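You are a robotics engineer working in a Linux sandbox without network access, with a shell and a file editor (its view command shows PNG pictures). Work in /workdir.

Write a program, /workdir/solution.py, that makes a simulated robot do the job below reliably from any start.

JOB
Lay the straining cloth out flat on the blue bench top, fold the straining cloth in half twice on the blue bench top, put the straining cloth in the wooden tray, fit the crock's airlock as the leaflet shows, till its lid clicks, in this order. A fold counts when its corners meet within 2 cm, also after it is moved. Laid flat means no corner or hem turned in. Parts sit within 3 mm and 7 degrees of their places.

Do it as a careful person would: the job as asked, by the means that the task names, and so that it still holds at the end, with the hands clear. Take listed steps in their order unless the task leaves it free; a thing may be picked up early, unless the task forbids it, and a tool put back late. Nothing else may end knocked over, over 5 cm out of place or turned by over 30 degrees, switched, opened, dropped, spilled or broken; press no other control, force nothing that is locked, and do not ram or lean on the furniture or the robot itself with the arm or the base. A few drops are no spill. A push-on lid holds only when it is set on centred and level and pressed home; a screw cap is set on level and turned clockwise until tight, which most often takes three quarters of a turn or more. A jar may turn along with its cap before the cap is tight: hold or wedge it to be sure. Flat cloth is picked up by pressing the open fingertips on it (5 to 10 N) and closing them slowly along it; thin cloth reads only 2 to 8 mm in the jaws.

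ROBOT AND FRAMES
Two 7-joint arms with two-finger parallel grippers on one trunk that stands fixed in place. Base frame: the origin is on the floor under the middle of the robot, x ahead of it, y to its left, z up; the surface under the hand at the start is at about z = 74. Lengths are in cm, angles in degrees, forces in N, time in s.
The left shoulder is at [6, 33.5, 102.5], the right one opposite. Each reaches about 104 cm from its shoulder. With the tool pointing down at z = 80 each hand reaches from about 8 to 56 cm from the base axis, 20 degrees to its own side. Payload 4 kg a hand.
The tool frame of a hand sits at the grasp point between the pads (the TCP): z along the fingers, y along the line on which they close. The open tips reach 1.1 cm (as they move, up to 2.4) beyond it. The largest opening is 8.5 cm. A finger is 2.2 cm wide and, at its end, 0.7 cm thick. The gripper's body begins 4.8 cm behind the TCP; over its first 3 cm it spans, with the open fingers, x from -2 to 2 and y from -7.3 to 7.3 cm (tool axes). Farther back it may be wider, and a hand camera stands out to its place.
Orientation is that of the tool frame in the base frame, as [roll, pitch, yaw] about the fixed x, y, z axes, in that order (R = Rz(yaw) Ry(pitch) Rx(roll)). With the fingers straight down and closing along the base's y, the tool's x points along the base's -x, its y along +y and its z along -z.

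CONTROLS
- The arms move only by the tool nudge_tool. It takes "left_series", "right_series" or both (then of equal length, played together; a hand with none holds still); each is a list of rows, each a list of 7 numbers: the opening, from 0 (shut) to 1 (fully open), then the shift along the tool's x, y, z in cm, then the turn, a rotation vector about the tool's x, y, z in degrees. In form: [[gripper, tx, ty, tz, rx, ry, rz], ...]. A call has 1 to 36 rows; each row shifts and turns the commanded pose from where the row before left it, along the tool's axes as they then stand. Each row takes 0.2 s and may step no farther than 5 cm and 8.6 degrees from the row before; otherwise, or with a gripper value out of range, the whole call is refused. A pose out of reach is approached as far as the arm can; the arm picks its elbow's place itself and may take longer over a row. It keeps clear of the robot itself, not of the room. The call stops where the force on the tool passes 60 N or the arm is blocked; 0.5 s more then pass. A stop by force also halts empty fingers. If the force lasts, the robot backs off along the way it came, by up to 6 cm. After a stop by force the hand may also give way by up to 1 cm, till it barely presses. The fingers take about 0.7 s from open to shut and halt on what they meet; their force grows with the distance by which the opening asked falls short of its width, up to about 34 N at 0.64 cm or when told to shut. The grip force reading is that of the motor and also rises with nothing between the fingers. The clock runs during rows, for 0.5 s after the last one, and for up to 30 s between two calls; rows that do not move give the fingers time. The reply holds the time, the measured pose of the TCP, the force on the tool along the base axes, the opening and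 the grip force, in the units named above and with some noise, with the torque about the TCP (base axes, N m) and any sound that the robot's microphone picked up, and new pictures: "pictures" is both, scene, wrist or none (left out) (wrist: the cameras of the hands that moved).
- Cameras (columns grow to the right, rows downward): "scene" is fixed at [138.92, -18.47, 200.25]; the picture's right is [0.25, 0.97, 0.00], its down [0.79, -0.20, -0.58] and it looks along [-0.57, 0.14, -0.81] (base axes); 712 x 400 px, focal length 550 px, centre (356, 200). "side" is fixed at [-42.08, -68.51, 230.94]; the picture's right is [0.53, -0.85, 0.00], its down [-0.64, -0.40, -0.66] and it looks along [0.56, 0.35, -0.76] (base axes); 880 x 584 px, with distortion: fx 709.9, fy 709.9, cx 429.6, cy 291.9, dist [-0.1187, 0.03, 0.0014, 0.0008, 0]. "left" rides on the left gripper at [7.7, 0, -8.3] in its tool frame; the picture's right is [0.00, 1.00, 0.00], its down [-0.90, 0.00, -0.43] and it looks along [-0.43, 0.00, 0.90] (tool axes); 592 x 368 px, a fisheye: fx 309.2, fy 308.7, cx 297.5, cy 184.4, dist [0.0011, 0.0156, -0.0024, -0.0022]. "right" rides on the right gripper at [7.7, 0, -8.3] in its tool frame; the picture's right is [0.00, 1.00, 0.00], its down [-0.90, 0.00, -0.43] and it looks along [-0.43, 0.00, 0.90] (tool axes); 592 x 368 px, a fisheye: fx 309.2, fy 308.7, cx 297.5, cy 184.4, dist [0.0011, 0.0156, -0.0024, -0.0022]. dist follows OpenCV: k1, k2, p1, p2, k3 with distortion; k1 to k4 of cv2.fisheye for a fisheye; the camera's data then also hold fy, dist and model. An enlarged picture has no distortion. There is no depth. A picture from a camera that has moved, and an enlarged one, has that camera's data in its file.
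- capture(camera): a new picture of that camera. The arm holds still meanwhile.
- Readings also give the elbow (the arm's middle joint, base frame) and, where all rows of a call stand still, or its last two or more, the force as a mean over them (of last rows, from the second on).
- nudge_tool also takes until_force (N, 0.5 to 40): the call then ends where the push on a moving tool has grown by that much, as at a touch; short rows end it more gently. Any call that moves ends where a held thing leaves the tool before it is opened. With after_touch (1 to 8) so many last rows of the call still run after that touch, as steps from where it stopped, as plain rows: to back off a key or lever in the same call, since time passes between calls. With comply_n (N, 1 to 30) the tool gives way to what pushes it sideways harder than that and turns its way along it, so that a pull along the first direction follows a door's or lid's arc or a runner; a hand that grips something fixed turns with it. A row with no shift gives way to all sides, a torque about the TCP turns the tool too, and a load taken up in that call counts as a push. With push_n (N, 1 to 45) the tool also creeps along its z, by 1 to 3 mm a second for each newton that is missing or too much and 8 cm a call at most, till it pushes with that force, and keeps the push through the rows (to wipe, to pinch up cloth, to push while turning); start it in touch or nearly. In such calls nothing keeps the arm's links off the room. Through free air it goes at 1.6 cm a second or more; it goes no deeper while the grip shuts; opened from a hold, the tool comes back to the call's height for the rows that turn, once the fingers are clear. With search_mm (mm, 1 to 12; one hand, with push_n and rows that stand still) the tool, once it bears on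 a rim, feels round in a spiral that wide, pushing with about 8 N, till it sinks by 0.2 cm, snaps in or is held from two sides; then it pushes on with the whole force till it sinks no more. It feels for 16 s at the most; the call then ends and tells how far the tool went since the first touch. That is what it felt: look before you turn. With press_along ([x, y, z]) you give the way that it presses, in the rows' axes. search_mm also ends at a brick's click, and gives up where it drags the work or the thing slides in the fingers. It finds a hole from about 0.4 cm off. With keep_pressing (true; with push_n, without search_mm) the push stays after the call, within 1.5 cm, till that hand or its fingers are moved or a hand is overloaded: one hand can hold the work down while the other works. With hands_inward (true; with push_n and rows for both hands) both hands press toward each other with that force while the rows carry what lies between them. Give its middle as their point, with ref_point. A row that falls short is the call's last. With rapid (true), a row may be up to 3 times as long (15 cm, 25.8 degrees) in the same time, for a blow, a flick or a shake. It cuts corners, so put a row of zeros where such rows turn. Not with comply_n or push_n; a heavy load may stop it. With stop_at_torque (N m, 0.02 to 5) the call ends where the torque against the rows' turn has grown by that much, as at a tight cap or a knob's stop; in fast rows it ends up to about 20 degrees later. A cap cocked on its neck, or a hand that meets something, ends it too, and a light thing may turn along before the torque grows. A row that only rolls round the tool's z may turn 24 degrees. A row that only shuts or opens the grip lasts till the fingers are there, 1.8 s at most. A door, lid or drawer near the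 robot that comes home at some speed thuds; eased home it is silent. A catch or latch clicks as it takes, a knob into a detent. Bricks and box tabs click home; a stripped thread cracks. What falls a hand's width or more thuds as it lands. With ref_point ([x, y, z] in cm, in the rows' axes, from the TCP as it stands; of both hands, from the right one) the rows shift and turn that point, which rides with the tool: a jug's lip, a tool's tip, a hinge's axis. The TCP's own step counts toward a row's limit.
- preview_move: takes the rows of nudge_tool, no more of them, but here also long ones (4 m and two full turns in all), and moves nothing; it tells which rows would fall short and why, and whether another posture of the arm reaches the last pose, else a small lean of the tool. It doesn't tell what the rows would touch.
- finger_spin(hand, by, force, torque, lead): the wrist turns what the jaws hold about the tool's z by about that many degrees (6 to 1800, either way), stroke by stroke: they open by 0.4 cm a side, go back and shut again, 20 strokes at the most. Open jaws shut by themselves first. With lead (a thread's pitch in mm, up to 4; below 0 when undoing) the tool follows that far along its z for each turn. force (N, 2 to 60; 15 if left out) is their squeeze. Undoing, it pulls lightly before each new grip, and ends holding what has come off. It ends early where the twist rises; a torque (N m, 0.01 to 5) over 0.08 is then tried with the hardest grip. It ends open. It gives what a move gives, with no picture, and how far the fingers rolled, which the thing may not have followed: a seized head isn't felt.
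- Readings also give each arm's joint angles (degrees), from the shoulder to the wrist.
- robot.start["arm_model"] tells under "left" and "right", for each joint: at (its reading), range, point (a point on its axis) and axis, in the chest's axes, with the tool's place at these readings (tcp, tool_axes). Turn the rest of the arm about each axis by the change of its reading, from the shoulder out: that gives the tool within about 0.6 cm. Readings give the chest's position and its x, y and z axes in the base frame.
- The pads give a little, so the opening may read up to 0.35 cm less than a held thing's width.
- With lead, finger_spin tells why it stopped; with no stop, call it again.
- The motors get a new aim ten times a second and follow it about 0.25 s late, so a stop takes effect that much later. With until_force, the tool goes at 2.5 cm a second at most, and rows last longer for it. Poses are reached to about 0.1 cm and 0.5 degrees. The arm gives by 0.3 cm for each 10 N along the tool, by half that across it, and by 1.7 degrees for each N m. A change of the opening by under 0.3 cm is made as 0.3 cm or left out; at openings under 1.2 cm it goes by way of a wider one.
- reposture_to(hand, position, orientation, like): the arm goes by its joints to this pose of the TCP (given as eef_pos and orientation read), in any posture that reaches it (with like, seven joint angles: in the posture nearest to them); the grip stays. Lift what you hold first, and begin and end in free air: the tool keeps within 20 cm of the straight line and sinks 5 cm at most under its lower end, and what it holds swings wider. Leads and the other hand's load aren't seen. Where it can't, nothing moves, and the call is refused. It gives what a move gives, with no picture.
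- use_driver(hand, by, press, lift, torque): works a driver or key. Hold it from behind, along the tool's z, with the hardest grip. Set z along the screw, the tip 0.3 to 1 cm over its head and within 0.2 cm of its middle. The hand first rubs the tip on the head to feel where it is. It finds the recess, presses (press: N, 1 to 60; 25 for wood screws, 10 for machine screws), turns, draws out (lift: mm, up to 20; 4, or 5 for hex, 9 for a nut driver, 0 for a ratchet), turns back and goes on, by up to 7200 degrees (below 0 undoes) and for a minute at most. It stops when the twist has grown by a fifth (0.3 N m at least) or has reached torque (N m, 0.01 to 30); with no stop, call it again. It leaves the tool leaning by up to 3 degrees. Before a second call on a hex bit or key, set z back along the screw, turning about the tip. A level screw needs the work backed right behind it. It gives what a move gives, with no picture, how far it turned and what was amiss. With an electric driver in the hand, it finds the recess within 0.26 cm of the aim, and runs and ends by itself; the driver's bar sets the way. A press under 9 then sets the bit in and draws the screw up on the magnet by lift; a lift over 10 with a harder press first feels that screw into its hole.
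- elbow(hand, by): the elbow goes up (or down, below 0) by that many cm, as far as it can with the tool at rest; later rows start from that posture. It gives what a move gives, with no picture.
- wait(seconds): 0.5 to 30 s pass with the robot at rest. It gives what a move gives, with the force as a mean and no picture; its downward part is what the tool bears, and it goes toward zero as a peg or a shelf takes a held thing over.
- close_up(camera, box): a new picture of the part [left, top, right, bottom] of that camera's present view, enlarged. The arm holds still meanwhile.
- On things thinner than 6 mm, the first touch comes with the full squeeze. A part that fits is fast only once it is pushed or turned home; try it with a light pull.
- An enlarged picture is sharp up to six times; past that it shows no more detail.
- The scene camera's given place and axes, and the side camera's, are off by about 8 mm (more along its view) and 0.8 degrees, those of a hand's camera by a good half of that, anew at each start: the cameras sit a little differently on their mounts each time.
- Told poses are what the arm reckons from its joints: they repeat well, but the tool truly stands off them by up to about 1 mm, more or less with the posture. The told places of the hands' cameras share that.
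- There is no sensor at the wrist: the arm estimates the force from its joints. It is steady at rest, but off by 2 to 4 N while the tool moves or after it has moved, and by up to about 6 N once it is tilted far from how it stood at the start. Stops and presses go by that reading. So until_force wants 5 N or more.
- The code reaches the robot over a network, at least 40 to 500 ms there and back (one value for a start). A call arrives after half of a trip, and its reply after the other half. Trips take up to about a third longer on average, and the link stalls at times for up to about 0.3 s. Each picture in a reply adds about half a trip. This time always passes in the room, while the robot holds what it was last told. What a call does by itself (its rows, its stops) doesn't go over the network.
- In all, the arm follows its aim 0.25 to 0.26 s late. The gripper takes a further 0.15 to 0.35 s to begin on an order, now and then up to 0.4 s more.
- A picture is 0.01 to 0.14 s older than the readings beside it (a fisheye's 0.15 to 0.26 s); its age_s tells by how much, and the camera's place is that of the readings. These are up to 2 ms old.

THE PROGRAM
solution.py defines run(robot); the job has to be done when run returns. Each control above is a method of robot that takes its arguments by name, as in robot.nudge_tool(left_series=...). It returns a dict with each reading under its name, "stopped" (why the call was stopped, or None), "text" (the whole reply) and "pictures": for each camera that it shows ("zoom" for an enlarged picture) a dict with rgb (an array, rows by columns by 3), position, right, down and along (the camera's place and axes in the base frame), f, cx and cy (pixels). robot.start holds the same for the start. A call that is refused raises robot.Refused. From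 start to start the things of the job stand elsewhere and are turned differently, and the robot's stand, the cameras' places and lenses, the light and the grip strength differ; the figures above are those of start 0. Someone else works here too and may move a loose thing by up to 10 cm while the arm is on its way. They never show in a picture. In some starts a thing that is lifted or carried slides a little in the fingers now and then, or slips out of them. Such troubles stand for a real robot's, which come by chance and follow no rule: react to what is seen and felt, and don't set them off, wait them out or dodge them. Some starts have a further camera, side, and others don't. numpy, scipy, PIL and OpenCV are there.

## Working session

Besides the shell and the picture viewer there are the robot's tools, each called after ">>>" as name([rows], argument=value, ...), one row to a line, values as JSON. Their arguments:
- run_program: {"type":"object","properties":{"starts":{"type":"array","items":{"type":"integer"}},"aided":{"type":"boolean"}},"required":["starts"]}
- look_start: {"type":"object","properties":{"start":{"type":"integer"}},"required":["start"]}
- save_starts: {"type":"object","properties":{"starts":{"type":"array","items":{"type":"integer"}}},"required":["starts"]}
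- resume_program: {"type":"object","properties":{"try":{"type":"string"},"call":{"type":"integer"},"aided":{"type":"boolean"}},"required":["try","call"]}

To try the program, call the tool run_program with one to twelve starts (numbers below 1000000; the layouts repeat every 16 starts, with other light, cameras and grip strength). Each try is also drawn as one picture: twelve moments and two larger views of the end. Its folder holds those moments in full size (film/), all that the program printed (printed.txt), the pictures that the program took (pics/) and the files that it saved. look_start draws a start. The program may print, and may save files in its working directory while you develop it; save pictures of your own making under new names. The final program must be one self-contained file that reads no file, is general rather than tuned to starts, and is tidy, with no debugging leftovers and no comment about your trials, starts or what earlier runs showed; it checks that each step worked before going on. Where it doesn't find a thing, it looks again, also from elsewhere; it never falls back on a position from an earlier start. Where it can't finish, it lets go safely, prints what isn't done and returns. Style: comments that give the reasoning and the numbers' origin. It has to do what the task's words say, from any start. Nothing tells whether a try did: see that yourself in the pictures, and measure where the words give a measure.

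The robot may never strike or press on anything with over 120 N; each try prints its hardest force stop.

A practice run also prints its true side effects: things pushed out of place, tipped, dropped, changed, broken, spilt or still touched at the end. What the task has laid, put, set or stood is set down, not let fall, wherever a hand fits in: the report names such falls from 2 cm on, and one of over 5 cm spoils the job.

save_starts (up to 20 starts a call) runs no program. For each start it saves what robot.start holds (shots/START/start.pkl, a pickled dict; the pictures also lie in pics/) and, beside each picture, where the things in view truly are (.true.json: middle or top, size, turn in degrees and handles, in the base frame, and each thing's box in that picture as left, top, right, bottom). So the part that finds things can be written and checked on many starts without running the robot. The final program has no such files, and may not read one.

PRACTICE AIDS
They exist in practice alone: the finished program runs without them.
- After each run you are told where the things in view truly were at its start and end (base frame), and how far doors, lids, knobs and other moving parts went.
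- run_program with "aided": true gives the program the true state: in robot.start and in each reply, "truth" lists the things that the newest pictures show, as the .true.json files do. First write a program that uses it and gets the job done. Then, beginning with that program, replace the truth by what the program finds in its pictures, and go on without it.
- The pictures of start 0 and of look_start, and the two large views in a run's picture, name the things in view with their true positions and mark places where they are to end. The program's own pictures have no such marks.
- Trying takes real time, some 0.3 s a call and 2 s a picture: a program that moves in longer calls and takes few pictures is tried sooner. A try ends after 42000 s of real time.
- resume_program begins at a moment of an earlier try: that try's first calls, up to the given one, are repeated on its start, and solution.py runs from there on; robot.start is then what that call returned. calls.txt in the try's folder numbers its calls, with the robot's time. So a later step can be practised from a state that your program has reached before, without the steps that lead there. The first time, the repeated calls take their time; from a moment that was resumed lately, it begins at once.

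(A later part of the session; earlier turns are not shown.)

View /workdir/v/cm_a.png

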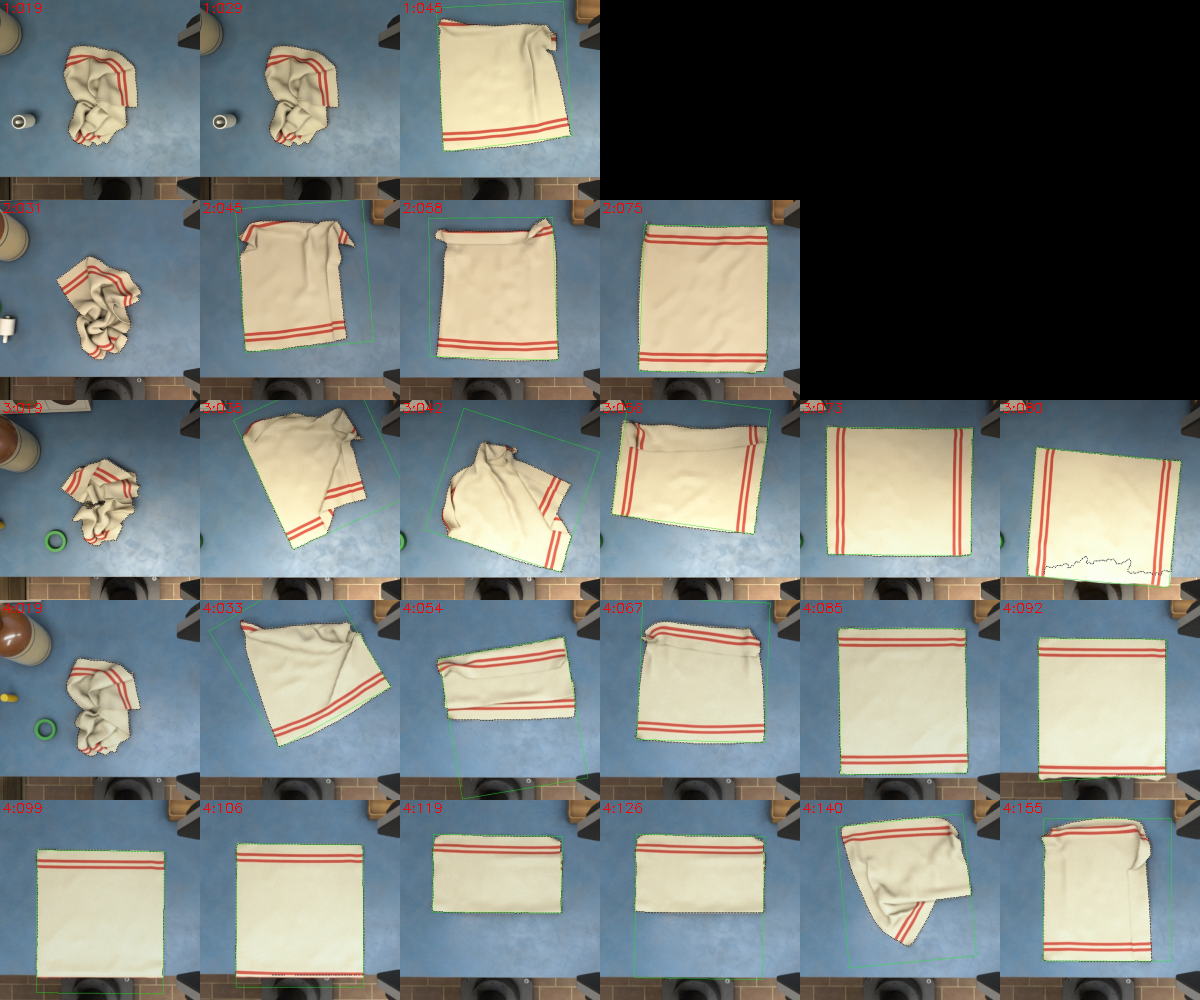

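View /workdir/v/cm_b.png

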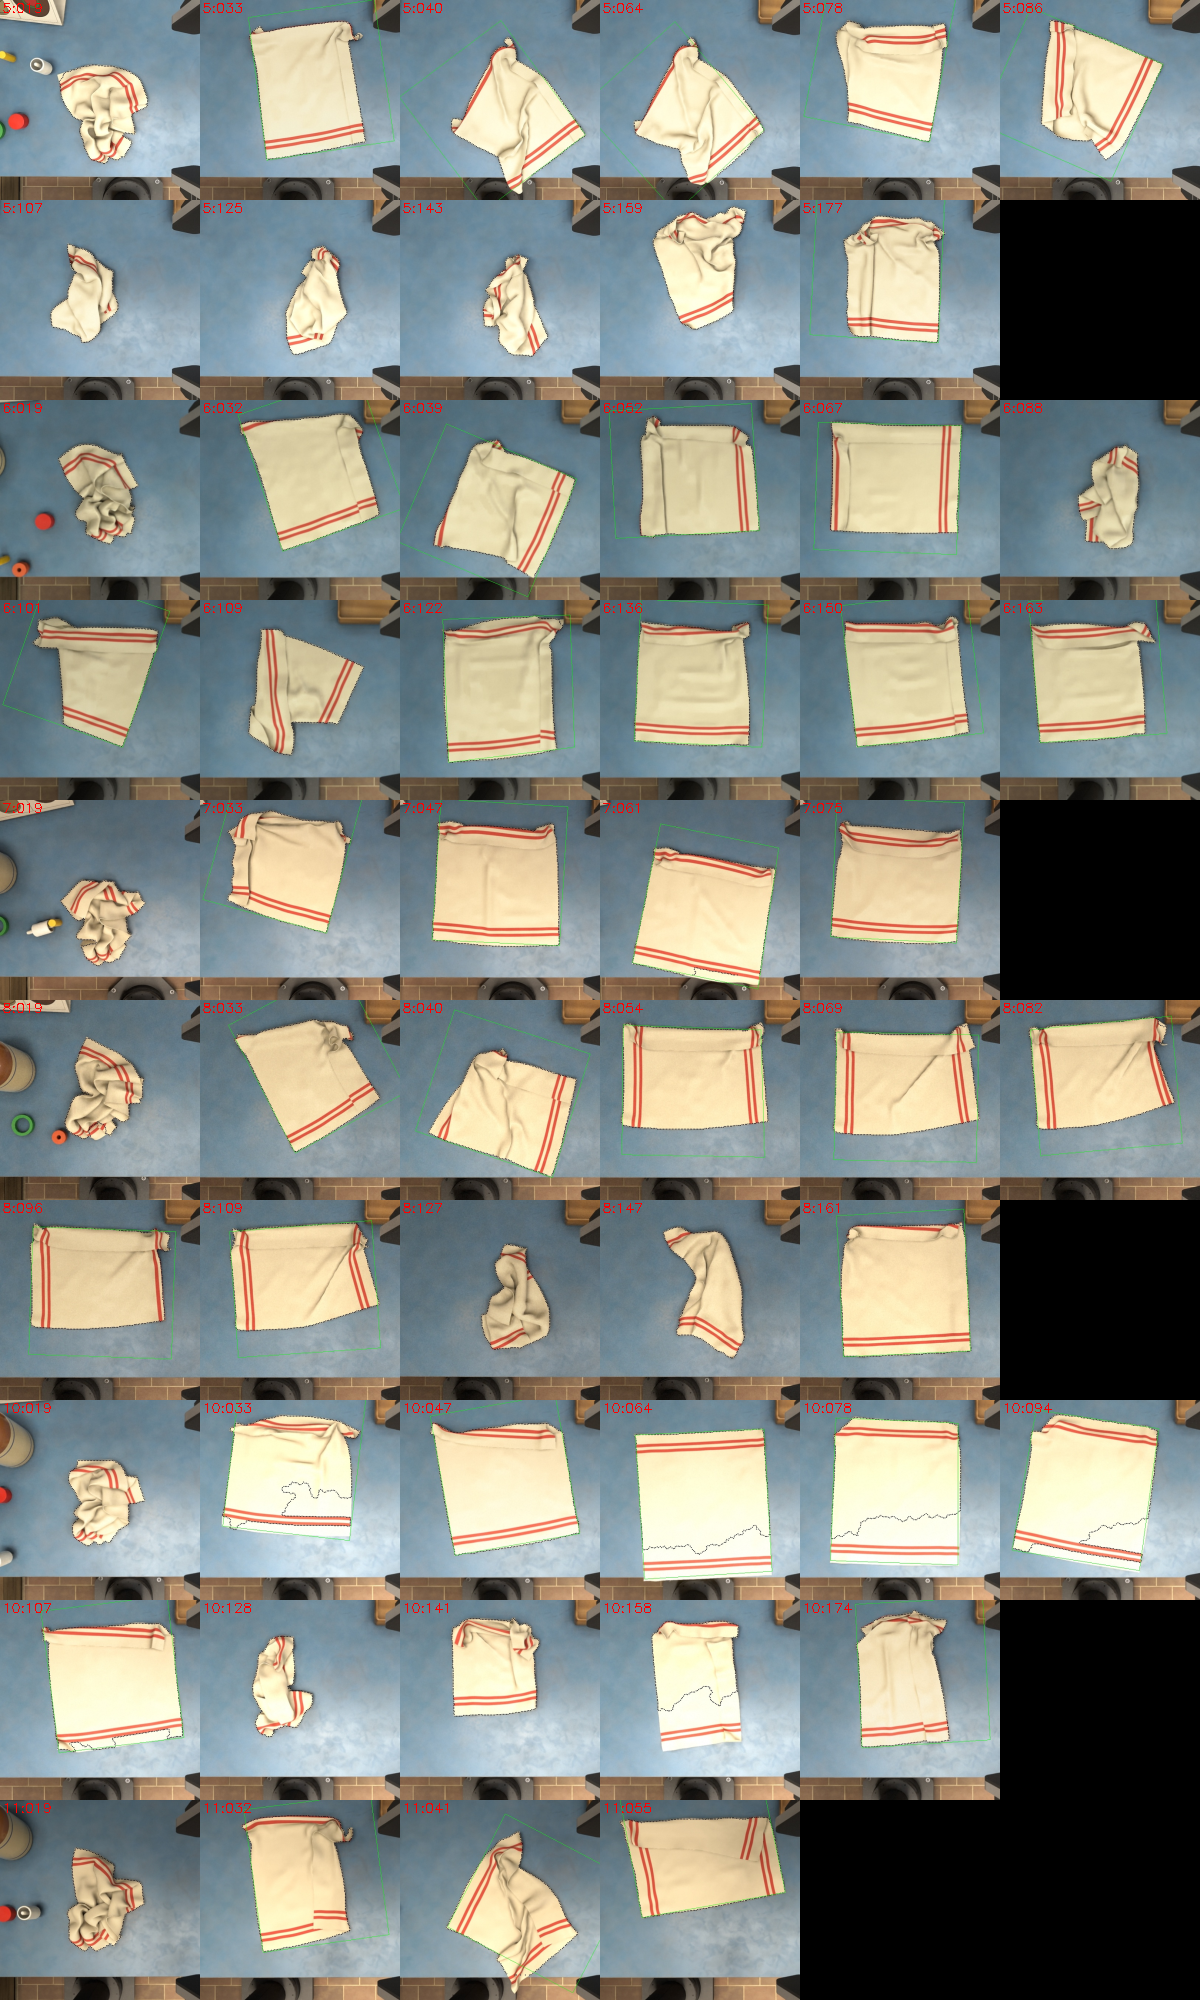

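```bash
cd /workdir; grep -h "out of reach" runs/015_start*/log.txt | cut -c1-420 | head -30; echo; grep -h -B1 "straighten" runs/015_start*/log.txt | cut -c1-260 | head -24; echo; for s in 2 3 4 10; do grep -A1 "SEEN open \(1.0\|0.9\|0.78\)" runs/015_start$s/log.txt | cut -c1-260; done
```

```text
  #20 t40.6 pinch<pinch_pass<open_further | l p[59.4, 11.0, 99.6] F[0, 0, 1] g5.04/0 J[175, -59, 94, 67, 71, 102, -116] | r p[52.0, -12.5, 101.7] F[-1, -3, 1] g5.00/0 J[-5, 23, -38, 91, 15, 57, -6] | left hand out of reach, approached as far as the arm can: row 9 (row 9: joint 1 at its end (1 is at the shoulder); short by 2.5 cm and 6.0 degrees) | head pan, tilt: [0.6, 51.4]
  #22 t42.3 pinch<pinch_pass<open_further | l p[59.5, 11.0, 99.4] F[0, -2, 1] g5.04/0 J[176, -59, 94, 67, 71, 102, -117] | r p[52.2, -12.3, 99.2] F[0, 0, 2] g5.00/0 J[-2, 24, -36, 93, 17, 53, -10] | left hand out of reach, approached as far as the arm can: row 1 (row 1: joint 1 at its end (1 is at the shoulder); short by 2.4 cm and 3.0 degrees) | head pan, tilt: [0.6, 51.4]
  #23 t43.1 pinch<pinch_pass<open_further | l p[59.7, 11.0, 99.3] F[0, -2, 1] g5.04/0 J[176, -59, 95, 66, 70, 101, -117] | r p[52.3, -11.8, 96.9] F[-2, 0, 0] g5.00/0 J[0, 26, -34, 95, 18, 50, -14] | left hand out of reach, approached as far as the arm can: row 1 (row 1: joint 1 at its end (1 is at the shoulder); short by 2.4 cm and 3.0 degrees) | head pan, tilt: [0.6, 51.4]
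  #38 t90.6 see_cloth<lay_flat<put_cloth_away | l p[42.0, -32.5, 86.5] F[0, 2, -1] g0.00/30 J[66, 59, 12, 46, -9, 60, -99] | r p[64.7, -34.0, 90.5] F[-2, -1, 0] g0.00/28 J[12, 54, 42, 57, 143, -89, -116] | left hand out of reach, approached as far as the arm can: row 2 (row 2: the arm would meet the other arm; short by 4.3 cm and 0.0 degrees)
  #61 t150.3 take_corners<face_pass<open_further | l p[58.0, -0.4, 101.0] F[0, 1, 0] g6.47/0 J[8, 38, -21, 69, -16, 63, -17] | r p[55.9, -63.8, 100.9] F[-2, 0, -1] g6.47/0 J[-39, 59, 16, 23, 144, -117, -141] | right hand out of reach, approached as far as the arm can: row 11 (row 11: joint 6 at its end (1 is at the shoulder); short by 2.5 cm and 2.0 degrees)
  #18 t36.6 see_cloth<lay_flat<put_cloth_away | l p[49.1, 31.0, 102.0] F[-1, 1, -1] g8.53/0 J[-15, 20, -24, 89, 8, 73, -10] | r p[73.1, -51.4, 111.2] F[0, 0, -1] g8.53/0 J[-36, 66, -120, 41, -82, -103, 175] | right hand out of reach, approached as far as the arm can: row 2 (row 2: joint 7 at its end (1 is at the shoulder); short by 1.1 cm and 3.0 degrees)
  #20 t38.4 see_cloth<lay_flat<put_cloth_away | r p[73.0, -51.2, 111.3] F[0, 1, -2] g8.53/0 J[-36, 66, -118, 42, -84, -102, 175] | right hand out of reach, approached as far as the arm can: row 1 (row 1: joint 7 at its end (1 is at the shoulder); short by 2.6 cm and 7.0 degrees)
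  #21 t39.2 see_cloth<lay_flat<put_cloth_away | r p[72.8, -51.1, 111.2] F[2, 1, 0] g8.53/0 J[-37, 66, -118, 43, -85, -102, 175] | right hand out of reach, approached as far as the arm can: row 1 (row 1: joint 7 at its end (1 is at the shoulder); short by 2.7 cm and 7.0 degrees)
  #22 t41.4 lay_down<put_cloth_away<put_cloth_away | l p[49.0, 33.0, 103.6] F[-1, 0, -2] g3.40/0 J[-17, 19, -24, 87, 8, 75, -7] | r p[72.7, -51.3, 111.3] F[1, 0, -1] g3.44/0 J[-37, 66, -118, 42, -85, -102, 175] | right hand out of reach, approached as far as the arm can: row 2 (row 2: joint 7 at its end (1 is at the shoulder); short by 2.3 cm and 0.0 degrees)
  #43 t109.8 face_pass<open_further<lay_flat | l p[39.1, -1.0, 97.9] F[0, -5, -1] g0.16/37 J[-29, 47, -59, 118, -53, 31, -52] | r p[38.9, -34.7, 96.4] F[0, 1, 0] g0.19/36 J[-8, 50, 52, 102, 129, -117, -175] | right hand out of reach, approached as far as the arm can: row 12 (row 12: joint 6, 7 at its end (1 is at the shoulder); short by 1.7 cm and 6.0 degrees)
  #45 t111.6 face_pass<open_further<lay_flat | r p[38.9, -34.7, 96.4] F[0, 1, 0] g0.19/36 J[-8, 50, 52, 102, 129, -117, -175] | right hand out of reach, approached as far as the arm can: row 1 (row 1: joint 6, 7 at its end (1 is at the shoulder); short by 1.8 cm and 6.0 degrees)
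  #46 t112.5 face_pass<open_further<lay_flat | r p[38.7, -34.7, 96.5] F[1, 1, 0] g0.19/37 J[-7, 50, 52, 103, 129, -117, -175] | right hand out of reach, approached as far as the arm can: row 1 (row 1: joint 6, 7 at its end (1 is at the shoulder); short by 1.8 cm and 6.0 degrees)
  #161 t431.0 see_cloth<lay_flat<put_cloth_away | l p[47.7, -20.5, 94.6] F[1, -1, -1] g0.00/29 J[32, 66, -81, 49, 72, 91, -125] | r p[65.0, -21.7, 96.1] F[0, -2, 0] g0.00/27 J[8, 49, 4, 47, -11, 90, 40] | left hand out of reach, approached as far as the arm can: row 4 (row 4: the arm would meet the other arm; short by 1.6 cm and 0.0 degrees)
  #154 t366.9 sight<insert<fit | l p[56.6, 38.8, 99.0] F[3, 3, 1] g3.32/29 J[-65, 65, -87, 145, 152, 71, -107] | left hand out of reach, approached as far as the arm can: row 1 (row 1: joint 4 at its end (1 is at the shoulder); short by 0.9 cm and 0.0 degrees)
  #156 t369.0 sight<insert<fit | l p[56.5, 39.0, 98.8] F[3, 2, 2] g3.32/29 J[-65, 65, -87, 145, 153, 71, -107] | left hand out of reach, approached as far as the arm can: row 1 (row 1: joint 4 at its end (1 is at the shoulder); short by 0.8 cm and 0.0 degrees)
  #157 t370.0 sight<insert<fit | l p[56.6, 38.9, 98.6] F[2, 2, 2] g3.32/28 J[-64, 66, -87, 145, 153, 72, -107] | left hand out of reach, approached as far as the arm can: row 1 (row 1: joint 4 at its end (1 is at the shoulder); short by 0.7 cm and 1.0 degrees)
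  #177 t404.3 seat_home<fit | l p[57.0, 38.8, 97.3] F[1, 2, 2] g5.44/0 J[-63, 72, -87, 145, 154, 76, -102] | left hand out of reach, approached as far as the arm can: row 5 (row 5: joint 4 at its end (1 is at the shoulder); short by 0.4 cm and 0.0 degrees) | the left upper arm leant on something, up to 23 N
  #171 t411.6 lay_down<lay_flat<put_cloth_away | l p[58.0, 0.2, 102.4] F[-1, 0, 0] g3.36/0 J[4, 38, -27, 68, -12, 64, -21] | r p[57.8, -61.9, 101.6] F[0, 0, 0] g3.40/0 J[-44, 64, -32, 16, 2, 118, 27] | right hand out of reach, approached as far as the arm can: row 2 (row 2: joint 6 at its end (1 is at the shoulder); short by 1.8 cm and 0.0 degrees)

  #25 t48.1 rest<lay_down<lay_flat | l p[49.0, 30.9, 102.0] F[1, -1, -1] g8.52/0 J[136, -58, 74, 91, 56, 103, -56] | r p[49.0, -31.0, 102.1] F[0, 0, 1] g8.52/0 J[-18, 21, -29, 88, 11, 74, -13] | head pan, tilt: [0.6, 51.4]
  #26 t55.1 straighten<rest<lay_down | l p[49.0, 30.9, 102.0] F[0, -1, 0] g8.52/0 J[3, 18, 1, 90, 0, 72, -2] | head pan, tilt: [0.6, 51.4]
--
  #69 t176.1 rest | l p[48.9, 31.1, 101.9] F[1, 0, 0] g8.52/0 J[-2, 18, -5, 90, 2, 72, -4] | r p[49.1, -31.0, 101.9] F[-2, 0, 0] g8.52/0 J[38, 23, 52, 91, -18, 75, 15] | head pan, tilt: [0.6, 51.4]
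  #70 t179.3 straighten<rest | r p[49.0, -31.0, 102.0] F[-1, -1, 0] g8.52/0 J[2, 18, 0, 90, 0, 72, -3] | head pan, tilt: [0.6, 51.4]
--
  #65 t158.1 rest<lay_down<lay_flat | l p[32.2, -5.5, 96.7] F[0, 2, 1] g5.51/0 J[-24, 69, -88, 141, -31, -32, 10] | r p[32.8, -60.7, 96.5] F[0, 2, -1] g6.51/0 J[-61, 53, 13, 72, 145, -117, -107] | the left upper arm leant on something, up to 38 N | stopped in 
  #66 t165.0 straighten<rest<lay_down | l p[49.0, 31.0, 102.0] F[0, 1, 0] g8.47/0 J[1, 18, -2, 90, 0, 72, -3] | the left upper arm leant on something, up to 15 N
  #67 t176.5 straighten<rest<lay_down | r p[49.1, -31.1, 102.1] F[0, -1, -1] g8.51/0 J[1, 18, -2, 89, 1, 73, -3]
--
  #80 t208.9 rest | l p[49.0, 31.0, 101.9] F[-2, 1, 0] g8.47/0 J[1, 18, -2, 90, 1, 72, -3] | r p[48.9, -30.9, 101.9] F[0, -1, -1] g8.51/0 J[-42, 44, -87, 88, -136, -89, 136]
  #81 t222.8 straighten<rest | r p[49.0, -31.1, 102.1] F[-2, 2, -1] g8.51/0 J[3, 18, 1, 89, 0, 73, -2]
--
  #23 t43.7 rest<lay_down<put_cloth_away | l p[49.0, 29.0, 100.5] F[0, 0, 0] g8.53/0 J[-12, 21, -24, 90, 9, 71, -14] | r p[48.9, -27.1, 99.3] F[0, 0, 0] g8.53/0 J[-35, 58, -100, 91, -122, -98, 118]
  #24 t53.2 straighten<rest<lay_down | r p[49.0, -31.0, 102.0] F[2, 1, 0] g8.53/0 J[4, 18, 2, 90, 0, 72, -2]
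--
  #50 t127.7 rest<lay_down<lay_flat | l p[48.8, 31.2, 101.8] F[0, -2, 0] g8.51/0 J[-31, 25, -49, 89, 19, 75, -20] | r p[49.0, -31.1, 101.9] F[0, 0, -1] g8.51/0 J[48, 30, 72, 91, 151, -81, -153]
  #51 t138.2 straighten<rest<lay_down | r p[49.0, -31.0, 102.0] F[0, -1, -1] g8.51/0 J[2, 18, -2, 89, 1, 72, -3]
--
  #115 t303.3 rest<let_go_of_faces<fold | l p[49.1, 31.1, 101.7] F[2, -1, 0] g8.48/0 J[-40, 57, -102, 88, -124, -101, 125] | r p[48.9, -31.1, 101.8] F[1, 0, -1] g8.48/0 J[21, 18, 26, 91, -9, 72, 6]
  #116 t312.9 straighten<rest<let_go_of_faces | l p[49.0, 30.9, 102.0] F[1, -2, 0] g8.48/0 J[1, 18, -2, 90, 0, 72, -3]
--
  #174 t464.9 rest | l p[49.0, 31.0, 102.0] F[2, -2, -1] g8.51/0 J[-41, 55, -101, 88, 55, 100, -54] | r p[48.9, -31.2, 101.9] F[1, -1, 0] g8.51/0 J[141, -26, 122, 91, 22, 75, -22]
  #175 t470.1 straighten<rest | l p[49.0, 31.0, 102.0] F[0, 0, 0] g8.51/0 J[2, 18, -1, 89, 1, 72, -3]

SEEN open 1.02 angle -0.5 size [38.5 34.4] gaps [0.4 0.8 0.4 0.6] sides [ 0.1  0.9 -1.1  1.1] spill 1.1 corners [[39.1, -6.3], [38.7, -40.7], [78.1, -41.1], [78.6, -7.7]] 
     TRUE [[39.1, -6.7, 74.1], [38.8, -40.3, 74.1], [77.8, -40.9, 74.5], [78.5, -9.4, 75.8]] top 75.8 open 0.97
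SEEN open 1.02 angle -0.5 size [34.4 38.5] gaps [0.2 0.4 0.  0.2] sides [ 0.3 -0.1  0.9 -0.1] spill 0.6 corners [[43.6, 1.7], [43.1, -37.1], [77.4, -37.6], [77.8, 1.8]] 
     TRUE [[43.3, -36.8, 74.1], [77.5, -37.4, 74.4], [78.1, 1.7, 74.3], [43.5, 1.8, 74.1]] top 74.8 open 0.99
--
SEEN open 0.91 angle -5.0 size [34.4 38.5] gaps [0.3 4.  0.1 0.2] sides [-0.1 -0.1  0.7  0.2] spill 0.5 corners [[37.8, 1.9], [34.5, -36.3], [68.6, -39.6], [72.4, -0.6]] 
     TRUE [[34.6, -36.2, 73.2], [68.7, -39.5, 74.4], [72.5, -0.6, 74.2], [37.9, 2.1, 74.1]] top 74.8 open 0.99
SEEN open 0.78 angle -2.5 size [38.5 34.4] gaps [0.3 0.5 8.7 7.7] sides [ 0.3 -0.8  0.  -0.1] spill 0.3 corners [[47.4, -0.9], [46.5, -35.5], [84.2, -36.9], [85.7, -2.5]] 
     TRUE [[73.8, -4.5, 78.8], [70.0, -33.0, 74.5], [46.9, -34.9, 74.1], [48.0, -0.9, 75.7]] top 78.8 open 0.76
--
SEEN open 1.02 angle 1.0 size [38.5 34.4] gaps [0.  0.2 0.2 0.3] sides [-0.2  0.4 -0.1  0.9] spill 0.9 corners [[38.0, -2.0], [38.5, -36.2], [77.3, -35.6], [77.4, -1.3]] 
     TRUE [[38.2, -1.3, 74.4], [38.7, -35.7, 74.1], [77.6, -35.1, 74.1], [77.8, -1.1, 74.1]] top 74.9 open 1.0
--
SEEN open 0.96 angle 0.0 size [38.5 34.4] gaps [1.7 0.1 0.2 0.3] sides [-0.2 -1.9  0.1  0.2] spill 0.3 corners [[36.0, -2.3], [37.9, -36.4], [74.4, -36.6], [74.7, -2.1]] 
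     TRUE [[34.7, -1.8, 72.6], [36.0, -35.6, 71.9], [73.4, -36.0, 74.1], [73.9, -2.0, 74.1]] top 74.5 open 0.98
--
SEEN open 0.92 angle 0.0 size [38.5 34.4] gaps [3.2 3.2 0.2 0.3] sides [ 0.1 -0.1 -0.4  0.2] spill 0.3 corners [[34.6, -2.1], [34.6, -36.6], [73.0, -36.4], [73.3, -2.3]] 
     TRUE [[35.3, -1.6, 70.9], [36.4, -35.7, 70.9], [72.4, -35.9, 74.1], [72.8, -2.2, 74.1]] top 74.5 open 0.93
SEEN open 0.78 angle 3.5 size [38.5 34.4] gaps [7.7 9.3 0.3 0.1] sides [ 0.  -0.1  0.2  0.4] spill 0.6 corners [[36.9, -1.8], [39.0, -36.1], [77.3, -33.9], [75.7, 0.7]] 
     TRUE [[36.3, -1.9, 74.2], [37.9, -36.3, 74.1], [77.4, -33.7, 74.1], [75.5, 0.4, 74.8]] top 74.8 open 1.0
```

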